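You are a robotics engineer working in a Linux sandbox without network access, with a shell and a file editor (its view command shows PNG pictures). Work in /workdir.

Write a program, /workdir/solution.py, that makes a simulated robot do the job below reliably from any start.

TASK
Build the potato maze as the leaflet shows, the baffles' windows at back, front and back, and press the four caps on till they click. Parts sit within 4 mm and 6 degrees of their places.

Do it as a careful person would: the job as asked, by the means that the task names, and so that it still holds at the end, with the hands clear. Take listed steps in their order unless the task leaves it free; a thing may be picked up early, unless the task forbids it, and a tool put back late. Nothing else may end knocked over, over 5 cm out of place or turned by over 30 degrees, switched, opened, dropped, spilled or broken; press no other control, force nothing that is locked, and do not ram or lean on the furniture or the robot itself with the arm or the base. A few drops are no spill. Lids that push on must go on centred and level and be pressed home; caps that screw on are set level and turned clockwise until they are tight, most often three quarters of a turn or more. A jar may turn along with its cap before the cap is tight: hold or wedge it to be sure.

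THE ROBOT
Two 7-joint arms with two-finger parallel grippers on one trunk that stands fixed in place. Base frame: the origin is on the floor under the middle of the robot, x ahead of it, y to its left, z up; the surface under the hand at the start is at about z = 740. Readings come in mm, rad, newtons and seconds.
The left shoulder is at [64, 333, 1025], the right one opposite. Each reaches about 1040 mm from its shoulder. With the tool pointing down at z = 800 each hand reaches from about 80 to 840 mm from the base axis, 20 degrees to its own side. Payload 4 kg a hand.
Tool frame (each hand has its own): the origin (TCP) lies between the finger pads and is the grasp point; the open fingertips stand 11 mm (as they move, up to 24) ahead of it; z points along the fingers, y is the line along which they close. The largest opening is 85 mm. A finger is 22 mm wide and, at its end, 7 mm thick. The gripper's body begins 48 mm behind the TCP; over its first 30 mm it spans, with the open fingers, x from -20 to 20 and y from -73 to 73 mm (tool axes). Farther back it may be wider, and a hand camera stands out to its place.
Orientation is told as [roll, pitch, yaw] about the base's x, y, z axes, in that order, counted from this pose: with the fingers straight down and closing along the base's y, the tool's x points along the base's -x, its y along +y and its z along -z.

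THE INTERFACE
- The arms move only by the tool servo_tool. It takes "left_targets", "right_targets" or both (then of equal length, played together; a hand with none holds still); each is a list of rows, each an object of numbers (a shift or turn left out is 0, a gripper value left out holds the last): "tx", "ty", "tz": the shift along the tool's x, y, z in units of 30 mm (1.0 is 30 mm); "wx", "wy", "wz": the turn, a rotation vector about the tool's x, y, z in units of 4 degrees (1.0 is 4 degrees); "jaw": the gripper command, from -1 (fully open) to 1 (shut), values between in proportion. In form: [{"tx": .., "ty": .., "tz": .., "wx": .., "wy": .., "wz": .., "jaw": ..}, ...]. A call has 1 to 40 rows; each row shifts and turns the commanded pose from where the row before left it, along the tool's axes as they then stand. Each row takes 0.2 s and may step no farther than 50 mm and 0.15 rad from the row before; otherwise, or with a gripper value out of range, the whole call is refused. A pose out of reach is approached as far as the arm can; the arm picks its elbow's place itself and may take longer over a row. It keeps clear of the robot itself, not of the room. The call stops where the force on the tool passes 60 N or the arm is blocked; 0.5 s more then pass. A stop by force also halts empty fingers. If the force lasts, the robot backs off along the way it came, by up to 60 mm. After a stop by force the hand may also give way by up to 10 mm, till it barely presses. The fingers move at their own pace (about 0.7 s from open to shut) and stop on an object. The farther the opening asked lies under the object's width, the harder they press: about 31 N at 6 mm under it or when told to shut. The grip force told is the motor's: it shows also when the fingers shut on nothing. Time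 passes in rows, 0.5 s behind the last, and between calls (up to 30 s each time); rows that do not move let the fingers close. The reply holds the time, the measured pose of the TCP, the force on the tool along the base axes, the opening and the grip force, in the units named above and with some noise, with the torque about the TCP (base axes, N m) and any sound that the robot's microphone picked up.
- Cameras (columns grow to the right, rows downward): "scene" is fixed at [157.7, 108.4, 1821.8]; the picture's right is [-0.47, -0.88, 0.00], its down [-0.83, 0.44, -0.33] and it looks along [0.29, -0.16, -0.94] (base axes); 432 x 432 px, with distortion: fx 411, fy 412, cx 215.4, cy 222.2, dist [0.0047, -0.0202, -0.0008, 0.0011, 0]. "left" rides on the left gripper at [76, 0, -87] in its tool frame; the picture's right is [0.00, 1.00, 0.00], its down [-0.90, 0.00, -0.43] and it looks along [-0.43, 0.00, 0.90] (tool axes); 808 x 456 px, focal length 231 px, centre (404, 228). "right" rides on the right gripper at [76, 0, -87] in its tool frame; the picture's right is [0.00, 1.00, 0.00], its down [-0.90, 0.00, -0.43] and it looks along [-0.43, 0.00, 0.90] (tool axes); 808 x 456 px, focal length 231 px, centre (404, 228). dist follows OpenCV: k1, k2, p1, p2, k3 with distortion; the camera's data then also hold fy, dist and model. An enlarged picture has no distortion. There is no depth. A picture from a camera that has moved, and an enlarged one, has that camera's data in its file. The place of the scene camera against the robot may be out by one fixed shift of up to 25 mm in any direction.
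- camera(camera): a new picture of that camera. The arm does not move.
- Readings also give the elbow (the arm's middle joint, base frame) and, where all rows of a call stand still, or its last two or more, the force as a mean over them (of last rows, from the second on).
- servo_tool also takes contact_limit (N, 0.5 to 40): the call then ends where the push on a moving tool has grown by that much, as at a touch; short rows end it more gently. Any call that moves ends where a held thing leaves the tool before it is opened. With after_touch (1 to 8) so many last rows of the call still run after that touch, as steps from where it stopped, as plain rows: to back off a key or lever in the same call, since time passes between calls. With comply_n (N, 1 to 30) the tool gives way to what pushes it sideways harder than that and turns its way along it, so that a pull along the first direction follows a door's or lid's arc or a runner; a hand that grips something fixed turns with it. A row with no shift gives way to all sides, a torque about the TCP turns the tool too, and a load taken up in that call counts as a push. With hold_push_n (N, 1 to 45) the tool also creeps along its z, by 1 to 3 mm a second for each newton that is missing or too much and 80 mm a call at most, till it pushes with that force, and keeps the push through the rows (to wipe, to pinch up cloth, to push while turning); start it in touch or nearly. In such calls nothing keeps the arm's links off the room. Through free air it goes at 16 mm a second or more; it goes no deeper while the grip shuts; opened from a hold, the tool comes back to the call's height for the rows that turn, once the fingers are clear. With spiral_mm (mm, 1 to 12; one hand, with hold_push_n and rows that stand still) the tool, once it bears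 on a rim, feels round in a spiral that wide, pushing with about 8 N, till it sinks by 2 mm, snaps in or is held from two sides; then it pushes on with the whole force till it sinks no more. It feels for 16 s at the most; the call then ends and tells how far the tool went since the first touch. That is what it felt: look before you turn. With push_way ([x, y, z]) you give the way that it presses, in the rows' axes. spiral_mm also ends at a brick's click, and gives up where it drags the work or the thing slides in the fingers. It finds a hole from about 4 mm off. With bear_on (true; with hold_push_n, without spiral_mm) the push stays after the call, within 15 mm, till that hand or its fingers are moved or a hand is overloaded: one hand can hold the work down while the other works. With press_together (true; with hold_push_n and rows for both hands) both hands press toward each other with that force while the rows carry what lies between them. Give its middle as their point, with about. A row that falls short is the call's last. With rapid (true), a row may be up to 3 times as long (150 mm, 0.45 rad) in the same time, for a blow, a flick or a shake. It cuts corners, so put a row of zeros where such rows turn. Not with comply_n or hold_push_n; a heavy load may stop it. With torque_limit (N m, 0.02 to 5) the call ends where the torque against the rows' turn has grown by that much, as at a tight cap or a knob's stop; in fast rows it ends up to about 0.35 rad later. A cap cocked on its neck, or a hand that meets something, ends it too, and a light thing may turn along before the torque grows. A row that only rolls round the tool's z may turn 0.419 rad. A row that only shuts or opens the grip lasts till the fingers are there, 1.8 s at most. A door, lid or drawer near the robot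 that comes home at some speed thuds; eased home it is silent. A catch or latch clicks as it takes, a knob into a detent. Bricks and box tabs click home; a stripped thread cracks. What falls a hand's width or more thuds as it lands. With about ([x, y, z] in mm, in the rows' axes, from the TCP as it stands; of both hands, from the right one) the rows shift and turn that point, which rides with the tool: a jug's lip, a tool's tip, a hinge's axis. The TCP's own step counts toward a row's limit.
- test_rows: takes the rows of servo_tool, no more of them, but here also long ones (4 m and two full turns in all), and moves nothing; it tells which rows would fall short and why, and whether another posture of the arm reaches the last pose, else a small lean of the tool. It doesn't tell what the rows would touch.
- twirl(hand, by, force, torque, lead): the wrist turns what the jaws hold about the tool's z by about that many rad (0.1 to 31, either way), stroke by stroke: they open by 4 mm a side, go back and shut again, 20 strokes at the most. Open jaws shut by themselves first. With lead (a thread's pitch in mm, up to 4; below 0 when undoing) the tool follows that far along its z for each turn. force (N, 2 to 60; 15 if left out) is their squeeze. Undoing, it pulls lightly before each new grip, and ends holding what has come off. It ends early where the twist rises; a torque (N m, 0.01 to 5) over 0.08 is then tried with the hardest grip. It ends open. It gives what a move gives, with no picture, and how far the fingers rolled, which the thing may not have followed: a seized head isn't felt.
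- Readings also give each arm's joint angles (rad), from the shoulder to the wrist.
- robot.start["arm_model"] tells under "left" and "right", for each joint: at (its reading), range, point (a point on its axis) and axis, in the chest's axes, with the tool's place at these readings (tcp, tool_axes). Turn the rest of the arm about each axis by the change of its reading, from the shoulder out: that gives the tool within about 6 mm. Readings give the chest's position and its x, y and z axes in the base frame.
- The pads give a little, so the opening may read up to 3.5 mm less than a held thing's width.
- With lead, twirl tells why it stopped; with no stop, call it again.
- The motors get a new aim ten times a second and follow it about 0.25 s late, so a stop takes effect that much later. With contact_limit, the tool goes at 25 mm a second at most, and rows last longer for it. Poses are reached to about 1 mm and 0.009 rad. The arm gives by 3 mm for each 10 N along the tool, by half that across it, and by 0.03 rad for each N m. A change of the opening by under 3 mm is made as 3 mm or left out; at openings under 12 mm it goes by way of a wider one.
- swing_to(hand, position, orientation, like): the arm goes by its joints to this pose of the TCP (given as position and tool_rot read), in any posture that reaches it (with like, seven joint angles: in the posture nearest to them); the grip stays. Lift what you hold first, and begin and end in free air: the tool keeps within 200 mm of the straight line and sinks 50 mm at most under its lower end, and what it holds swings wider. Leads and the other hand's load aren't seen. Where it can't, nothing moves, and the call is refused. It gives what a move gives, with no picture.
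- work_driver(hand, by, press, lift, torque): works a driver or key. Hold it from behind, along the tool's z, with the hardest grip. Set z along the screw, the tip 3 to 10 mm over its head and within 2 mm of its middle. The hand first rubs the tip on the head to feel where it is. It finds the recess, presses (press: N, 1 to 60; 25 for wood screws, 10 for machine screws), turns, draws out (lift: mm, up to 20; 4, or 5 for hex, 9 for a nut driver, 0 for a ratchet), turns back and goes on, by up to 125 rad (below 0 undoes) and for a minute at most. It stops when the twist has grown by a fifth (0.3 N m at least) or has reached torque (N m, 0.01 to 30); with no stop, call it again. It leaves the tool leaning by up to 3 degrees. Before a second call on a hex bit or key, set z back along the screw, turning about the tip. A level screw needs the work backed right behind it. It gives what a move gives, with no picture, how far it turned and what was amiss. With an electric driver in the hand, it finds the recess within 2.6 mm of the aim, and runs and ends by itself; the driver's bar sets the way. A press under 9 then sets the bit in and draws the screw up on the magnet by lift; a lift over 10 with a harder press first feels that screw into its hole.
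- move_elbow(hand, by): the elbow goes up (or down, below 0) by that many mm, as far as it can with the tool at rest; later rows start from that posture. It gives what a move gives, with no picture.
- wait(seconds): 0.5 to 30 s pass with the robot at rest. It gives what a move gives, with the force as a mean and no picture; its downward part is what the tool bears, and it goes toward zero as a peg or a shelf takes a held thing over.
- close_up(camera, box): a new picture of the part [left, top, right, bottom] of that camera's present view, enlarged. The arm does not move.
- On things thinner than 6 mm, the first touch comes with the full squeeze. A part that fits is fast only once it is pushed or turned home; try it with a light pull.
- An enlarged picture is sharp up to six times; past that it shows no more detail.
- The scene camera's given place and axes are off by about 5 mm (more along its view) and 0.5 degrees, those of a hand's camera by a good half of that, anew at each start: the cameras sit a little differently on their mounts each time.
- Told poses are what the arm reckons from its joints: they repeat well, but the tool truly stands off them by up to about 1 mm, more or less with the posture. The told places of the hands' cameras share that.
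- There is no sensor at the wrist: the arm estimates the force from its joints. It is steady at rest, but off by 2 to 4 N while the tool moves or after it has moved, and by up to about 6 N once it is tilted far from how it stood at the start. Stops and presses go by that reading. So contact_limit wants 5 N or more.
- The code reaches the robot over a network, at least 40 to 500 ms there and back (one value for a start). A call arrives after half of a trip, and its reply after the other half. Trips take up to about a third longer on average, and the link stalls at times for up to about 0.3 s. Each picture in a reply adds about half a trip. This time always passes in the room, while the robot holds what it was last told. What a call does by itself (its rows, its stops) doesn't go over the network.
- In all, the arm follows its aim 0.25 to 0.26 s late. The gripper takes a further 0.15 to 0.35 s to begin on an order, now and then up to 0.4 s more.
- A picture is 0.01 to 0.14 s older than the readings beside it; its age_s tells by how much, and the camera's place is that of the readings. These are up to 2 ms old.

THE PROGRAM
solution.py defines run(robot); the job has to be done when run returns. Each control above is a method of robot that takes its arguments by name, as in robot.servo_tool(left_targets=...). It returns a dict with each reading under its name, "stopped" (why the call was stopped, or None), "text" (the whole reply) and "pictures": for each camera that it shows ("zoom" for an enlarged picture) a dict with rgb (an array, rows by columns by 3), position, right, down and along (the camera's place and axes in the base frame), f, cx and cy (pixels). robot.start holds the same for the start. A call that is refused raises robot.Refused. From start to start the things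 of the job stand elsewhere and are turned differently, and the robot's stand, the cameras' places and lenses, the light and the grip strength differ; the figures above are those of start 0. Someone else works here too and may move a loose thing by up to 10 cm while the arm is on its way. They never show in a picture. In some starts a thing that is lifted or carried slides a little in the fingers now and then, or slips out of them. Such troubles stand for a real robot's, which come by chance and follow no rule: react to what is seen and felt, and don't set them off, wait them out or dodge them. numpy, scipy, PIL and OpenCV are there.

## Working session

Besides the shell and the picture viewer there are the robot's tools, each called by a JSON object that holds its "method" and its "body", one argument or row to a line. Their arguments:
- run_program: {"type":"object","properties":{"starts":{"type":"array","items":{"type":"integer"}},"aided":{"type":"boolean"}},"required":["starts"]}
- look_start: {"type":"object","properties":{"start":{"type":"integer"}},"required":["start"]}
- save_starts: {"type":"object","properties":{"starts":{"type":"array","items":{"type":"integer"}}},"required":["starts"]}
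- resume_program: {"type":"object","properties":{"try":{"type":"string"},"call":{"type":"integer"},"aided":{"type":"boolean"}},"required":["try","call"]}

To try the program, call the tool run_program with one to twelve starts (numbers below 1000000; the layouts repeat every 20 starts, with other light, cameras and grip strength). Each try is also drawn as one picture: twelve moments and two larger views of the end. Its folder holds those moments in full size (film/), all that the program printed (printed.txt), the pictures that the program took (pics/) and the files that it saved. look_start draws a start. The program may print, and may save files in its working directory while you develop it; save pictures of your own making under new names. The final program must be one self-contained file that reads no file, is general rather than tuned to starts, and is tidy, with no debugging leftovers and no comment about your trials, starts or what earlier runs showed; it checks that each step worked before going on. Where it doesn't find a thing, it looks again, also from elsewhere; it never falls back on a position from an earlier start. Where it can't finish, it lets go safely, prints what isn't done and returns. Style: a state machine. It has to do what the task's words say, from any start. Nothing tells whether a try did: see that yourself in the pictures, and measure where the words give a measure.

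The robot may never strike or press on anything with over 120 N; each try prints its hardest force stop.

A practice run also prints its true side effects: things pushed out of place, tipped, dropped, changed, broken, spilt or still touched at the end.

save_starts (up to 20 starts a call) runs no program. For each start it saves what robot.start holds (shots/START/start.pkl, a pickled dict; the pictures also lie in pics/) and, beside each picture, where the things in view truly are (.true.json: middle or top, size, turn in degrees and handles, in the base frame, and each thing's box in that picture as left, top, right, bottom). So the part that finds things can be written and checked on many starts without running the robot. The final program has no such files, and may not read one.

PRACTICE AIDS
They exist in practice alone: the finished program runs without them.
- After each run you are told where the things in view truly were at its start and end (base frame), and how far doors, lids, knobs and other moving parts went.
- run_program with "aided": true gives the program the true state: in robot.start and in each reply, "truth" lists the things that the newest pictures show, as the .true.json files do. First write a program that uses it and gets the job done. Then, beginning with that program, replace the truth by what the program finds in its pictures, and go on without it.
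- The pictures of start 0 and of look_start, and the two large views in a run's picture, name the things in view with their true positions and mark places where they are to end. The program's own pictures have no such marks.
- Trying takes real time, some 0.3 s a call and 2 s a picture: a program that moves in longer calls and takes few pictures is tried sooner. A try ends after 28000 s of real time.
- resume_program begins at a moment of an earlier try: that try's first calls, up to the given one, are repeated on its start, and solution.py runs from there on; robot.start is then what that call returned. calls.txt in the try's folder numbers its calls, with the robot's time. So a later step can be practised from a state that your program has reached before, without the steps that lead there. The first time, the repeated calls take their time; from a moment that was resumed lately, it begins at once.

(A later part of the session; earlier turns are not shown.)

```bash
cd /workdir && cat src/c_shapes.py src/d_vision.py
```

```text
# ---------------------------------------------------------------- shapes
# An outline is an array of rows, each a point on an edge and the edge's direction there.
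# A box is its lowest and its highest corner.

def polyline(corners, step=2.0):
    rows = []
    for start, end in zip(np.array(corners[:-1], float), np.array(corners[1:], float)):
        length = np.linalg.norm(end - start)
        count = max(1, int(length / step))
        shares = (np.arange(count)[:, None] + 0.5) / count
        rows.append(np.hstack([start + shares * (end - start), np.tile((end - start) / length, (count, 1))]))
    return np.vstack(rows)


def rectangle(x, y, length, width, z=0.0, step=2.0):
    signs = ((-1, -1), (1, -1), (1, 1), (-1, 1), (-1, -1))
    return polyline([(x + a * length / 2, y + b * width / 2, z) for a, b in signs], step)


def circle(x, y, radius, z=0.0, count=36):
    angle = np.arange(count) * 2 * np.pi / count
    cos, sin, zero = np.cos(angle), np.sin(angle), np.zeros(count)
    return np.stack([x + radius * cos, y + radius * sin, zero + z, -sin, cos, zero], 1)


def box(length, width, low, high, x=0.0, y=0.0):
    return np.array([[x - length / 2, y - width / 2, low], [x + length / 2, y + width / 2, high]])


def lathe(*profile):
    """Points on a convex body of revolution, from its radii at some heights."""
    return np.vstack([circle(0, 0, radius, z, 72)[:, :3] for radius, z in profile])


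def silhouette(body, eye, count=48):
    view = body.mean(0) - eye
    axes = Rotation.align_vectors([view], [UP])[0].as_matrix()
    seen = (body - eye) @ axes
    flat = seen[:, :2] / seen[:, 2:]
    hull = cv2.convexHull((1000 * flat).astype(np.float32), returnPoints=False)[:, 0]
    hull = np.r_[hull, hull[0]]
    covered = np.r_[0, np.cumsum(np.linalg.norm(np.diff(flat[hull], axis=0), axis=1))]
    wanted = (np.arange(count) + 0.5) / count * covered[-1]
    side = np.searchsorted(covered, wanted) - 1
    way = np.diff(body[hull], axis=0)[side]
    points = body[hull[side]] + way * ((wanted - covered[side]) / np.diff(covered)[side])[:, None]
    return np.hstack([points, way / np.linalg.norm(way, axis=1, keepdims=True)])


class Shape:
    """How a kind of thing looks: its sharp edges, its round bodies, the boxes that it fills,
    spots that have its colour, and how many turns about its axis leave it the same (0: any)."""

    def __init__(self, boxes, edges=(), bodies=(), colour=WOOD, spots=(), symmetry=2):
        self.boxes, self.bodies = np.array(boxes), bodies
        self.edges = np.vstack([np.zeros((0, 6)), *edges])
        self.colour, self.spots, self.symmetry = np.array(colour), np.array(spots, float).reshape(-1, 3), symmetry
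        self.low, self.high = self.boxes[:, 0].min(0), self.boxes[:, 1].max(0)
        self.corners = np.stack(np.meshgrid(*zip(self.low, self.high)), -1).reshape(-1, 3)


def panel_shape(length, height, colour):
    edges = [rectangle(0, 0, length, 4, z, 3.0) for z in (0, height)]
    for x in (-length / 2, length / 2):
        edges += [polyline([(x, y, 0), (x, y, height)], 3.0) for y in (-2, 2)]
        edges += [polyline([(x, -1.2, z), (x, 1.2, z)], 0.4) for z in (0, height)]
    spots = [(x, 0, height) for x in np.linspace(-length / 2 + 5, length / 2 - 5, 12)]
    return Shape([box(length, 4, 0, height)], edges, colour=colour, spots=spots)


def post_shape():
    half, lip, core, top = 9.8, 2.4, 5.0, POST_HEIGHT
    boxes = [box(2 * half, 2 * half, 0, SOCKET_DEPTH), box(2 * core, 2 * core, 0, top), box(7, 7, top, top + PIN_HEIGHT)]
    boxes += [box(half - lip, half - lip, 0, top, a * (half + lip) / 2, b * (half + lip) / 2)
              for a in (-1, 1) for b in (-1, 1)]
    rim = [(-half, -half), (-lip, -half), (-lip, -core), (lip, -core), (lip, -half), (half, -half)]
    side = np.vstack([polyline([(x, y, top) for x, y in rim], 1.2),
                      polyline([(-half, -half, top), (-half, -half, 0)], 4.0),
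                      polyline([(-half, -half, 0), (half, -half, 0)], 1.2),
                      polyline([(-lip, -half, top), (-lip, -half, SOCKET_DEPTH), (lip, -half, SOCKET_DEPTH),
                                (lip, -half, top)], 4.0)])
    edges = [(side.reshape(-1, 3) @ turn(k * np.pi / 2)).reshape(-1, 6) for k in range(4)]
    return Shape(boxes, edges + [circle(0, 0, 1.65, top + PIN_HEIGHT, 16)], symmetry=4)


def grid(length, width, z):
    return [(x * length, y * width, z) for x in np.linspace(-0.5, 0.5, 6) for y in np.linspace(-0.5, 0.5, 4)]


BAFFLE = panel_shape(90, BAFFLE_HEIGHT, GREY)
WINDOW_WALL, SHORT_WALL = panel_shape(88, WALL_HEIGHT, YELLOW), panel_shape(88, WALL_HEIGHT, GREEN)
LONG_WALL, PANE = panel_shape(198, WALL_HEIGHT, GREEN), panel_shape(198, WALL_HEIGHT, CREAM)
RACK_ORDER = (WINDOW_WALL, BAFFLE, BAFFLE, BAFFLE, SHORT_WALL, PANE, LONG_WALL)
POST = post_shape()
BASE = Shape([box(244, 134, -BASE_HEIGHT, 0)],
             [rectangle(0, 0, 241.8, 131.9, step=5.0), circle(RECESS_X, 0, 23.3)]
             + [rectangle(x, y, 20, 20) for x, y in CORNERS] + [rectangle(x, 0, 4.4, 90.6, step=3.0) for x in SLOTS],
             spots=grid(200, 70, 0), symmetry=1)
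RACK = Shape([box(224, 278, -RACK_HEIGHT, 0)],
             [rectangle(0, 0, 224, 279, step=4.0)]
             + [rectangle(0, (k - 3) * RACK_PITCH, 2 * shape.high[0] + 2, 5, step=4.0)
                for k, shape in enumerate(RACK_ORDER)],
             colour=CREAM, spots=grid(200, 250, 0), symmetry=1)
STAND = Shape([box(221, 40, -STAND_HEIGHT, 0)],
              [rectangle(0, 0, 221, 40)] + [rectangle((k - 1.5) * STAND_PITCH, 0, 20.8, 20.8) for k in range(4)],
              colour=CREAM, spots=grid(210, 32, 0))
POT = Shape([box(54, 54, 0, POT_HEIGHT)], [circle(0, 0, 27, POT_HEIGHT), circle(0, 0, 23.8, POT_HEIGHT)],
            [lathe((20.7, 0), (27, POT_HEIGHT))], CLAY, circle(0, 0, 25.5, POT_HEIGHT, 24)[:, :3], 0)
POTATO = Shape([box(37, 37, 0, 42), box(10, 10, 42, 55)], (),
               [lathe((13.5, 0), (17, 6), (18.8, 14), (18.8, 24), (16.3, 35), (7, 41.5))],
               BROWN, circle(0, 0, 12, 30, 12)[:, :3], 0)
LID = Shape([box(240, 130, 0, LID_THICKNESS), box(23, 23, LID_THICKNESS, 27)],
            [rectangle(0, 0, 240, 130, z, 4.0) for z in (0, LID_THICKNESS)]
            + [circle(x, y, 4.75, LID_THICKNESS, 20) for x, y in CORNERS],
            colour=GREEN, spots=grid(190, 110, LID_THICKNESS))
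CAP = Shape([box(20, 20, 0, CAP_HEIGHT)], (), [lathe((9.3, 0), (10, 1.2), (10, 14.8), (9.3, 16.4), (7.8, CAP_HEIGHT))],
            RED, circle(0, 0, 5, CAP_HEIGHT - 3, 8)[:, :3], 0)


def finger_reach(opening):
    """How far the fingertips stand ahead of the TCP."""
    return float(np.interp(opening, [20, 37, 54, 70, 85], [24, 22.6, 20, 16.5, 11]))


def gripper_shape(opening):
    tip, boxes = finger_reach(opening), [box(30, 76, -78, -48), box(76, 90, -200, -78)]
    for side in (-1, 1):
        for length, width, out, near, far in ((22, 7.5, 0, 0, 38), (16, 9, 7, 8, 45), (28, 24, 6, 40, 60),
                                              (36, 44 - opening / 6, 0, 60, 100)):
            boxes.append(box(length, width, tip - far, tip - near, y=side * (opening / 2 + out + width / 2)))
    return Shape(boxes)


def gripper_skin(opening):
    """Points on the lower faces of the gripper and of its camera."""
    boxes = [*gripper_shape(opening).boxes, box(66, 50, -125, -70, x=72)]
    return np.vstack([np.stack(np.meshgrid(*(np.linspace(low[k], high[k], 2 + int((high[k] - low[k]) / 10))
                                             for k in (0, 1)), high[2]), -1).reshape(-1, 3) for low, high in boxes])


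class Thing:
    """Something of the kit, where it was last seen. It moves along with its holder: another thing or a hand."""

    def __init__(self, name, shape, offset=None, holder=None):
        self.name, self.shape, self.offset, self.holder = name, shape, offset, holder

    @property
    def pose(self):
        return self.holder.pose @ self.offset if self.holder else self.offset

    @pose.setter
    def pose(self, pose):
        self.offset = self.holder.pose.inverse() @ pose if self.holder else pose

    @property
    def corners(self):
        return self.pose.at(self.shape.corners)

    def pass_to(self, holder):
        pose, self.holder = self.pose, holder
        self.pose = pose

    def distance(self, points):
        local = self.pose.local(points)[..., None, :]
        outside = np.maximum(self.shape.boxes[:, 0] - local, local - self.shape.boxes[:, 1])
        return np.linalg.norm(np.maximum(outside, 0), axis=-1).min(-1)

    def hides(self, points, eye):
        start = self.pose.local(points)[:, None]
        ray = self.pose.local(eye) - start + 1e-9
        first, second = (self.shape.boxes[:, 0] + 0.05 - start) / ray, (self.shape.boxes[:, 1] - 0.05 - start) / ray
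        enter, leave = np.minimum(first, second).max(2), np.maximum(first, second).min(2)
        return (np.maximum(enter, 0) < np.minimum(leave, 1)).any(1)

    def outline(self, eye, others, members=()):
        """The edges of the thing, and of these members, that show from the eye, in the thing's own frame."""
        found = []
        for thing in (self, *members):
            pose, edges = thing.pose, thing.shape.edges
            edges = edges[~thing.hides(pose.at(edges[:, :3]), eye)]
            edges = np.vstack([edges] + [silhouette(body, pose.local(eye)) for body in thing.shape.bodies])
            for other in others:
                if other is not thing:
                    edges = edges[~other.hides(pose.at(edges[:, :3]), eye)]
            frame = self.pose.inverse() @ pose
            found.append(np.hstack([frame.at(edges[:, :3]), edges[:, 3:] @ frame.axes.T]))
        return np.vstack(found)


# ---------------------------------------------------------------- pictures

class Picture:
    """A hand camera's picture, with the fingers that stand in it."""

    def __init__(self, data, hand):
        self.hand = hand
        self.focal, self.centre = data["f"], np.array([data["cx"], data["cy"]])
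        axes = np.array([data["right"], data["down"], data["along"]]).T
        self.told = Frame(data["position"], Rotation.from_matrix(axes).as_matrix())
        self.log = np.log(cv2.GaussianBlur(np.asarray(data["rgb"], np.float32), (0, 0), 0.9) + 12.0)
        self.gripper = Thing("gripper", gripper_shape(hand.width), hand.pose)

    @property
    def camera(self):
        return self.told.nudged(self.hand.mount)

    def carried_along(self):
        """The picture as if taken where the hand is now, which holds true for what is in the hand."""
        picture = copy.copy(self)
        picture.told = self.hand.pose @ self.gripper.pose.inverse() @ self.told
        picture.gripper = Thing("gripper", self.gripper.shape, self.hand.pose)
        return picture

    def project(self, points):
        seen = self.camera.local(points)
        return self.centre + self.focal * seen[..., :2] / np.maximum(seen[..., 2:], 1.0)

    def shows(self, pixels, margin=3.0):
        return np.all((pixels > margin) & (pixels < np.array(self.log.shape[1::-1]) - margin), axis=-1)

    def sample(self, pixels):
        spots = (pixels - 0.5).astype(np.float32)
        return cv2.remap(self.log, spots[..., 0], spots[..., 1], cv2.INTER_LINEAR, borderMode=cv2.BORDER_REPLICATE)

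    def visible(self, points, others):
        seen = self.shows(self.project(points))
        for other in [self.gripper, *others]:
            seen &= ~other.hides(points, self.camera.place)
        return seen

    def colours(self, points):
        return self.sample(self.project(points)[None])[0]

    def edge_peaks(self, pixels, normals, span, count=5):
        """The strongest edges within the span (px) across each point: their offsets and their clearness (0 to 1)."""
        steps = np.arange(-span - 1, span + 1.01, 0.5)
        rays = pixels[:, None] + steps[None, :, None] * normals[:, None]
        along = normals[:, None, ::-1] * [1, -1]
        profile = np.mean([self.sample(rays + k * along) for k in range(-2, 3)], 0)
        slope = np.linalg.norm(profile[:, 2:] - profile[:, :-2], axis=2) / np.sqrt(3)
        before, middle, after = slope[:, :-2], slope[:, 1:-1], slope[:, 2:]
        strength = np.where((middle >= before) & (middle > after), middle, 0.0)
        offsets = steps[2:-2] + 0.25 * (before - after) / np.minimum(before - 2 * middle + after, -1e-6)
        best = np.argsort(-strength, 1)[:, :count]
        offsets, strength = np.take_along_axis(offsets, best, 1), np.take_along_axis(strength, best, 1)
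        floor = np.maximum(0.025, 0.15 * strength[:, :1])
        return np.clip(offsets, -span, span), strength ** 3 / (strength ** 3 + floor ** 3)

    def plan_view(self, centre, z, half, step):
        """Edge directions (doubled angles, as complex numbers) and colours on a level square around the centre."""
        line = np.arange(-2 * half, 2 * half + 1) * step / 2
        points = np.stack(np.meshgrid(centre[0] + line, centre[1] + line, [z], indexing="ij"), -1)[:, :, 0]
        pixels = self.project(points)
        view = cv2.GaussianBlur(self.sample(pixels), (0, 0), 0.7)
        slope = np.gradient(view, axis=0) + 1j * np.gradient(view, axis=1)
        field = (slope ** 2).mean(2) / ((abs(slope) ** 2).mean(2) + 0.03 ** 2) * self.shows(pixels)
        field = cv2.GaussianBlur(field.real, (0, 0), 1.3) + 1j * cv2.GaussianBlur(field.imag, (0, 0), 1.3)
        return field[::2, ::2].astype(np.complex64), np.where(self.shows(pixels)[..., None], view, 0)[::2, ::2]


def colour_match(colours, colour):
    return np.exp(-((-np.diff(colours) - colour) ** 2).sum(-1) / (2 * 0.17 ** 2))


def best_change(offsets, clearness, slopes, blur, reach, start):
    """The change, in standard deviations, that lays the most outline points on edges. Many starts
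    climb while the edges are sharpened from the reach down to their own blur; the best one remains."""
    changes = start[None]
    if reach > 1.5:
        changes = np.vstack([changes, np.random.default_rng(0).normal(size=(255, len(start)))])
    trust = min(0.1, 15.0 / len(slopes))
    for width in np.r_[np.geomspace(reach / 4, 0.2, 6), 0, 0]:
        sigma = np.hypot(blur, width)
        misses = offsets - ((changes - start) @ slopes.T)[..., None]
        likeness = clearness * np.exp(-0.5 * (misses / sigma[:, None]) ** 2)
        score = likeness.max(2).sum(1) * trust - 0.1 * (changes ** 2).sum(1)
        keep = np.argsort(-score)[:max(1, len(changes) // 2)]
        changes, likeness, misses = changes[keep], likeness[keep] * trust / sigma[:, None] ** 2, misses[keep]
        curvature = (likeness.sum(2)[:, None] * slopes.T) @ slopes + np.eye(len(start))
        pull = (likeness * misses).sum(2) @ slopes - changes
        changes = changes + np.linalg.solve(curvature, pull[..., None])[..., 0]
    return changes[0]


def fit(thing, pictures, spread, others=(), pivot=None):
    """Moves the thing until its outline lies on the pictures' edges, and returns the share that does.
    The spread tells how far it may shift along and turn about the pivot's axes; six more numbers
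    let the camera's mount change too."""
    pivot, hand = pivot or thing.pose, pictures[0].hand
    held, mount = pivot.inverse() @ thing.pose, hand.mount
    scale = np.diag(np.r_[spread, np.zeros(12 - len(spread))])[np.flatnonzero(spread)]
    change = np.zeros(len(scale))
    members = [other for other in others if other.holder is thing and other.shape in (POST, LID)]

    def apply(values):
        thing.pose, hand.mount = pivot.nudged((values @ scale)[:6]) @ held, mount + (values @ scale)[6:]

    def measure(picture, reach):
        edges = thing.outline(picture.camera.place, [picture.gripper, *others], members)
        edges = edges[picture.shows(picture.project(thing.pose.at(edges[:, :3])))]
        if not len(edges):
            return None
        points = thing.pose.at(edges[:, :3])
        pixels, size = picture.project(points), picture.camera.local(points)[:, 2:] / picture.focal
        normals = (picture.project(thing.pose.at(edges[:, :3] + 0.1 * edges[:, 3:])) - pixels)[:, ::-1] * [-1, 1]
        normals /= np.linalg.norm(normals, axis=1, keepdims=True) + 1e-9
        slopes = []
        for step in 0.01 * np.eye(len(change)):
            apply(change + step)
            slopes.append(((picture.project(thing.pose.at(edges[:, :3])) - pixels) * normals).sum(1) / 0.01)
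        apply(change)
        slopes = np.transpose(slopes) * size
        reach = reach or 2.5 * np.percentile(np.linalg.norm(slopes, axis=1), 80)
        offsets, clearness = picture.edge_peaks(pixels, normals, np.clip(reach / np.median(size), 3, 120))
        return offsets * size, clearness, slopes, np.hypot(0.15, 0.5 * size[:, 0]), np.full(len(edges), reach)

    for reach in (None, 1.5, 1.0):
        found = [rows for rows in (measure(picture, reach) for picture in pictures) if rows]
        if sum(len(rows[0]) for rows in found) < 12:
            apply(0 * change)
            return 0.0
        offsets, clearness, slopes, blur, reaches = map(np.concatenate, zip(*found))
        step = best_change(offsets, clearness, slopes, blur, reaches.max(), change) - change
        change += step
        apply(change)
    misses = offsets - (slopes @ step)[:, None]
    return float((clearness * (abs(misses) < 0.25 + 1.5 * blur[:, None])).max(1).mean())


def search(things, picture, centre, radius, yaws, count=3):
    """The poses within the radius where the first thing, with the others that it bears, best matches the picture."""
    lead, step = things[0], 3.0 if radius > 100 and len(yaws) > 1 else 2.0
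    edges, spots = lead.outline(lead.pose.at(1e5 * UP), things, things[1:]), []
    for thing in things:
        frame = lead.pose.inverse() @ thing.pose
        spots += [(frame.at(spot), thing.shape.colour) for spot in thing.shape.spots]
    edges = edges[abs(edges[:, 5]) < 0.5]
    edges = edges[::1 + len(edges) // 160]
    cells = int(radius / step)
    margin = int(np.hypot(edges[:, 0], edges[:, 1]).max() / step) + 2
    views, matches, best = {}, {}, []

    def window(image, point):
        x, y = margin + np.round(point[:2] / step).astype(int)
        return image[x:x + 2 * cells + 1, y:y + 2 * cells + 1]

    def view(point):
        z = 4 * round(point[2] / 4)
        if z not in views:
            views[z] = picture.plan_view(centre, lead.pose.place[2] + z, cells + margin, step)
        return views[z]

    def match(point, colour):
        key = (round(point[2] / 4), *colour)
        if key not in matches:
            matches[key] = colour_match(view(point)[1], colour)
        return matches[key]

    for yaw in yaws:
        turned = (edges.reshape(-1, 3) @ turn(yaw).T).reshape(-1, 6)
        score = -sum(window(view(row)[0], row) * complex(row[3], -row[4]) ** 2 for row in turned).real / len(edges)
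        if spots:
            score *= 0.2 + sum(window(match(spot, colour), turn(yaw) @ spot) for spot, colour in spots) / len(spots)
        for _ in range(count):
            x, y = np.unravel_index(np.argmax(score), score.shape)
            place = [centre[0] + (x - cells) * step, centre[1] + (y - cells) * step, lead.pose.place[2]]
            best.append((float(score[x, y]), Frame(place, yaw)))
            score[max(0, x - 5):x + 6, max(0, y - 5):y + 6] = -1
    poses = []
    for score, pose in sorted(best, key=lambda item: -item[0]):
        if len(poses) < count and not any(flat_distance(pose.place, other.place) < 12
                                          and abs(wrap(pose.yaw - other.yaw)) < 0.2 for _, other in poses):
            poses.append((score, pose))
    return poses
```

```bash
cd /workdir && cat src/e_hand.py src/f_bench.py
```

```text
# ---------------------------------------------------------------- the hands

class Setback(Exception):
    """Something did not work as it should."""


class Link:
    """The robot, with its newest readings and the clicks that it has heard."""

    def __init__(self, robot):
        self.robot, self.readings, self.clicks = robot, dict(robot.start), 0

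    def call(self, tool, **arguments):
        try:
            reply = getattr(self.robot, tool)(**arguments)
        except self.robot.Refused as refusal:
            raise Setback(f"the robot refused a call: {refusal}") from refusal
        self.readings.update(reply)
        heard = " ".join(line for line in reply["text"].splitlines() if "heard" in line)
        self.clicks += "snap" in heard or "click" in heard
        return reply


class Hand:
    """One arm with its gripper and its camera."""

    def __init__(self, link, side):
        self.link, self.side = link, side
        self.shoulder, self.outward = SHOULDERS[side], 1 if side == "left" else -1
        self.mount = np.zeros(6)
        self.forget_aim()

    def reading(self, name):
        return np.array(self.link.readings[f"{self.side}_{name}"], float)

    @property
    def pose(self):
        axes = Rotation.from_euler("xyz", self.reading("tool_rot")).as_matrix()
        return Frame(self.reading("position"), axes @ np.diag([-1.0, 1.0, -1.0]))

    @property
    def width(self):
        return float(self.reading("gripper_width"))

    def arm(self, pose):
        """From the shoulder to the wrist."""
        return pose.at([0.0, 0.0, -WRIST_TO_TCP]) - self.shoulder

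    def spare_reach(self, pose):
        return ARM_LENGTH - np.linalg.norm(self.arm(pose))

    def twist(self, pose):
        """The wrist's turn at a pose: 0 with the camera away from the shoulder. It cannot pass half a turn."""
        return wrap(pose.yaw - heading(self.arm(pose)))

    def within_reach(self, pose):
        """The pose, drawn towards the shoulder or away from it as far as the arm needs."""
        arm = self.arm(pose)
        distance = np.hypot(arm[0], arm[1])
        wanted = np.clip(distance, 280.0, np.sqrt((ARM_LENGTH - 30) ** 2 - arm[2] ** 2))
        return pose.shifted(arm * [1, 1, 0] * (wanted / distance - 1))

    def path(self, stops, speed):
        """Poses 0.2 s apart that lead through the stops, easing in and out of each leg."""
        poses, start = [], self.aim
        joint = -self.outward * self.reading("joint angles")[6]
        yaw = heading(self.arm(start)) + joint + wrap(self.twist(start) - joint)
        for stop, pace in zip(stops, np.broadcast_to(speed, len(stops))):
            end_yaw = heading(self.arm(stop)) + self.twist(stop)
            lean = rotation_vector((turn(end_yaw - yaw) @ start.axes).T @ stop.axes)
            length = max(np.linalg.norm(stop.place - start.place) / (0.2 * pace),
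                         np.hypot(end_yaw - yaw, 1.5 * np.linalg.norm(lean)) / 0.13)
            weights = np.ones(max(1, int(np.ceil(length))))
            if length > 2 and pace > 30:
                weights = np.r_[0.4, 0.7, weights[2:], 0.7, 0.4]
            for share in np.cumsum(weights) / weights.sum():
                axes = turn(share * (end_yaw - yaw)) @ start.axes @ spin(share * lean)
                poses.append(Frame(start.place + share * (stop.place - start.place), axes))
            start, yaw = stop, end_yaw
        return poses

    def forget_aim(self):
        self.aim, self.doubt = self.pose, np.diag([4.0] * 3 + [1e-4] * 3)

    def review_aim(self, shift):
        """Rows add up on the robot's commanded pose, which is not told: a Kalman filter keeps track of it."""
        lever = np.eye(6)
        lever[:3, 3:] = np.cross(shift, np.eye(3))
        doubt = lever @ self.doubt @ lever.T + np.diag([0.005] * 3 + [1e-8] * 3)
        error = np.r_[self.pose.place - self.aim.place, rotation_vector(self.pose.axes @ self.aim.axes.T)]
        spread = doubt + np.diag([0.16] * 3 + [6e-6, 6e-6, 1.2e-5])
        if error @ np.linalg.solve(spread, error) > 50:
            self.forget_aim()
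            return
        gain = doubt @ np.linalg.inv(spread)
        change = gain @ error
        self.aim = Frame(self.aim.place + change[:3], spin(change[3:]) @ self.aim.axes)
        self.doubt = doubt - gain @ doubt

    def servo(self, rows, **options):
        return self.link.call("servo_tool", **{f"{self.side}_targets": rows}, **options)["stopped"]

    def move(self, stops, speed, opening=None, **options):
        """Moves through the stops. Returns why the arm stopped early, or None."""
        poses, origin = self.path(stops, speed), self.aim.place
        for first in range(0, len(poses), 40):
            rows = []
            for pose in poses[first:first + 40]:
                step = self.aim.inverse() @ pose
                values = np.r_[step.place / 30.0, rotation_vector(step.axes) / np.radians(4)]
                rows.append(dict(zip(("tx", "ty", "tz", "wx", "wy", "wz"), values.tolist())))
                self.aim = pose
            if opening is not None:
                rows[0]["jaw"] = 1 - opening / 42.5
            stopped = self.servo(rows, **options)
            if stopped:
                self.forget_aim()
                return stopped
        self.review_aim(self.aim.place - origin)
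        return None

    def go(self, *stops, speed=200.0, **options):
        """Moves through the stops and makes sure that the hand has got there."""
        for legs in (stops, stops[-1:]):
            stopped = self.move(legs, speed, **options)
            miss = self.pose.inverse() @ stops[-1]
            distance = np.linalg.norm(miss.place) + 150 * np.linalg.norm(rotation_vector(miss.axes))
            if stopped or distance > 40:
                break
            if distance < 4:
                return
        if stopped or distance > 10:
            raise Setback(f"the {self.side} hand did not get where it should: {stopped or 'it fell short'}")

    def travel(self, goal, height, opening=None):
        """Goes up to the height, across to above the goal and, minding any touch, down to it."""
        above = goal.raised(max(0.0, height - goal.place[2]))
        rise = [self.aim.raised(height - self.aim.place[2])] if self.aim.place[2] < height - 1 else []
        if rise and opening is not None:
            self.go(*rise)
            rise = []
        self.go(*rise, above, opening=opening)
        if goal.place[2] < height - 1:
            self.go(goal, contact_limit=9)

    def jaws(self, opening):
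        self.servo([{"jaw": 1 - opening / 42.5}])

    def look(self, points=None, margin=6.0):
        """A picture, enlarged as far as it still shows the points."""
        if points is not None:
            seen = (self.pose @ Frame(CAMERA_PLACE, CAMERA_AXES)).nudged(self.mount).local(points)
            pixels = np.clip(CAMERA_SIZE / 2 + CAMERA_FOCAL * seen[:, :2] / np.maximum(seen[:, 2:], 1.0), 0, CAMERA_SIZE)
            low, high = pixels.min(0) - margin, pixels.max(0) + margin
            share = max(1 / 6, ((high - low) / CAMERA_SIZE).max())
            if share < 0.9:
                half = share * CAMERA_SIZE / 2
                middle = np.clip((low + high) / 2, half, CAMERA_SIZE - half)
                frame = np.round(np.r_[middle - half, middle + half]).astype(int).tolist()
                return Picture(self.link.call("close_up", camera=self.side, box=frame)["pictures"]["zoom"], self)
        return Picture(self.link.call("camera", camera=self.side)["pictures"][self.side], self)


# ---------------------------------------------------------------- what is where

# How far a thing may be from where it is thought to be: mm along and rad about its own axes.
ROUGHLY = np.array([3.0, 3.0, 3.0, 0.005, 0.005, 0.025])
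STANDING = np.array([1.5, 1.5, 0.3, 0.0, 0.0, 0.012])
IN_SLOT = np.array([0.7, 0.4, 0.3, 0.04, 0.002, 0.005])
IN_SOCKET = np.array([0.3, 0.3, 0.3, 0.012, 0.012, 0.012])
MOUNTING = np.array([3.0, 3.0, 3.0, 0.006, 0.006, 0.006])
FAIR_FIT, GOOD_FIT = 0.5, 0.75


class Bench:
    """The things on the table, and the hands that look at them."""

    def __init__(self, link):
        self.hands = [Hand(link, "left"), Hand(link, "right")]
        self.base, self.rack, self.stand = Thing("base", BASE), Thing("rack", RACK), Thing("post stand", STAND)
        self.pot, self.potato, self.lid = Thing("pot", POT), Thing("potato", POTATO), Thing("lid", LID)
        self.caps = [Thing(f"cap {k + 1}", CAP) for k in range(4)]
        self.posts = [Thing(f"post {k + 1}", POST, Frame([(k - 1.5) * STAND_PITCH, 0, -STAND_HOLE_DEPTH]), self.stand)
                      for k in range(4)]
        names = ("window wall", "baffle 1", "baffle 2", "baffle 3", "short wall", "clear pane", "long wall")
        self.panels = [Thing(name, shape, Frame([0, (k - 3) * RACK_PITCH, -RACK_SLOT_DEPTH]), self.rack)
                       for k, (name, shape) in enumerate(zip(names, RACK_ORDER))]
        self.kit = [self.base, self.rack, self.stand, self.lid, self.pot, self.potato, *self.caps, *self.posts, *self.panels]
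        self.calibrated = set()

    @property
    def things(self):
        """Those whose places are known."""
        return [thing for thing in self.kit if (thing.holder.offset if thing.holder in self.kit else thing.offset)]

    def fit(self, thing, pictures, spread, pivot=None):
        spread = spread * np.r_[np.ones(5), bool(thing.shape.symmetry), np.ones(len(spread) - 6)]
        return fit(thing, pictures, spread, self.things, pivot)

    def confirm(self, thing, pictures, spread, least=FAIR_FIT):
        """Refines the thing's pose if the pictures show it about there."""
        before = thing.offset
        if self.fit(thing, pictures, spread) >= least:
            return True
        thing.offset = before
        return False

    def recognise(self, thing, picture, centre, radius):
        """Looks for a thing that stands by itself: where it was, else anywhere within the radius."""
        before, shape = thing.offset, thing.shape
        spread = STANDING if picture.hand in self.calibrated else ROUGHLY
        if before and self.confirm(thing, [picture], spread, GOOD_FIT):
            return True
        height = {BASE: BASE_HEIGHT, RACK: RACK_HEIGHT, STAND: STAND_HEIGHT}.get(shape, TRAY_FLOOR)
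        thing.offset = Frame([0, 0, TABLE + height])
        yaws = np.radians(np.arange(0, 360 / shape.symmetry, 3)) if shape.symmetry else [0.0]
        group = [thing] + [other for other in self.kit if other.holder is thing]
        twins = [other.pose.place for other in self.things if other.shape is shape and other is not thing]
        best, best_pose = FAIR_FIT, None
        for score, pose in search(group, picture, centre, radius, yaws, 3 + len(twins)):
            if score > (0.18 if shape.symmetry else 0.35) and all(flat_distance(pose.place, p) > 15 for p in twins):
                thing.offset = pose
                support = self.fit(thing, [picture], np.maximum(spread, 1.6 * STANDING))
                if support + 0.5 * score - 0.2 > best:
                    best, best_pose = support + 0.5 * score - 0.2, thing.pose.upright()
        thing.offset = best_pose or before
        return best_pose is not None

    def review(self, picture):
        """Brings all that stands by itself up to date with a wide picture. Returns what it has found."""
        found = []
        for thing in self.kit:
            if thing.holder is None:
                known = thing.offset is not None
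                if known and not picture.shows(picture.project(thing.pose.place)):
                    continue
                centre, radius = (thing.pose.place, 140) if known else (picture.camera.place, 380)
                if self.recognise(thing, picture, centre, radius):
                    found.append(thing)
        return found

    def take_turn(self, hand):
        """Gets the other hand out of this one's way."""
        for other in self.hands:
            if other is not hand:
                self.park(other)

    def park(self, hand):
        rest = tool_pose(hand.shoulder + [340, hand.outward * 190, 0], hand.outward * 1.2)
        if np.linalg.norm(hand.pose.place - rest.place) > 15:
            hand.travel(rest, self.safe_height(hand))

    def safe_height(self, hand):
        """Where the TCP must be for the fingers, and what they hold, to pass over everything."""
        held = [thing.pose.place[2] for thing in self.things if thing.holder is hand]
        return FREE_AIR + max([26.0] + [hand.pose.place[2] - foot for foot in held])

    def find(self, thing, hand=None):
        """Looks for a thing from above, from one place after another."""
        if thing.offset:
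            spots = [thing.pose.place[:2] + shift for shift in ([0, 0], [-70, 70], [70, -70])]
        else:
            spots = [(480, y) for y in (100, -280, 380, -100, -480, 560)]
        for spot, twist in zip(spots, (1.4, -1.4) * 3):
            looker = hand or min(self.hands, key=lambda each: flat_distance(each.shoulder, spot))
            yaw = heading(spot - looker.shoulder[:2]) + twist * looker.outward
            self.take_turn(looker)
            looker.travel(looker.within_reach(tool_pose([*spot, TABLE + 280], yaw).moved(x=-70)), self.safe_height(looker))
            if thing in self.review(looker.look()):
                return
        raise Setback(f"the {thing.name} is nowhere to be seen")

    def calibrate(self, hand, thing):
        """Finds how the hand's camera sits on its mount, from four views of a flat thing."""
        self.take_turn(hand)
        bearing, pictures = heading(thing.pose.place - hand.shoulder), []
        side = np.sign(hand.twist(hand.pose))
        for twist, height, back, aside in ((2.0, 200, 50, 40), (0.9, 260, 50, -70), (-0.3, 185, 60, 0), (-1.4, 220, 50, 70)):
            pose = tool_pose([*thing.pose.place[:2], TABLE + height], bearing + side * twist).moved(-back, aside)
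            hand.travel(hand.within_reach(pose), self.safe_height(hand))
            pictures.append(hand.look(thing.corners, margin=12))
        self.fit(thing, pictures, np.r_[3.0, 3.0, 0.0, 0.0, 0.0, 0.02, MOUNTING])
        if self.fit(thing, pictures, np.r_[1.0, 1.0, 0.0, 0.0, 0.0, 0.005, MOUNTING / 3]) < GOOD_FIT:
            hand.mount = np.zeros(6)
            self.find(thing, hand)
            raise Setback(f"the {hand.side} camera's views of the {thing.name} do not agree")
        self.calibrated.add(hand)

    def view(self, hand, pose, points, least_shift=0.0):
        """Moves to the spot around the pose that shows the points best, and takes a picture of them."""
        def worth(tool):
            camera = tool @ Frame(CAMERA_PLACE, CAMERA_AXES)
            seen = camera.local(points)
            shown = np.all(abs(seen[:, :2]) < 0.46 * CAMERA_SIZE / CAMERA_FOCAL * seen[:, 2:], axis=1)
            for thing in [Thing("gripper", gripper, Frame([0, 0, 0]), hand), *self.things]:
                posed = Thing(thing.name, thing.shape, tool @ thing.offset) if thing.holder is hand else thing
                shown &= ~posed.hides(points, camera.place)
            return np.mean(shown / np.linalg.norm(seen, axis=1)) * (1 - flat_distance(tool.place, pose.place) / 700)

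        gripper = gripper_shape(hand.width)
        shifts = [turn(pose.yaw + k * np.pi / 4) @ [length, 0, 0]
                  for length in (0, 35, 70, 130) if length >= least_shift for k in range(8 if length else 1)]
        hand.travel(max((hand.within_reach(pose.shifted(shift)) for shift in shifts), key=worth), self.safe_height(hand))
        return hand.look(np.vstack([points + [x, y, 0] for x in (-25, 25) for y in (-25, 25)]))

    def clearance(self, skins, part):
        """For each set of points, its distance from all but the part."""
        near = [thing for thing in self.things if thing is not part and thing.distance(skins[0, :1])[0] < 200]
        return np.min([np.full(len(skins), 99.0)] + [thing.distance(skins).min(1) for thing in near], axis=0)
```

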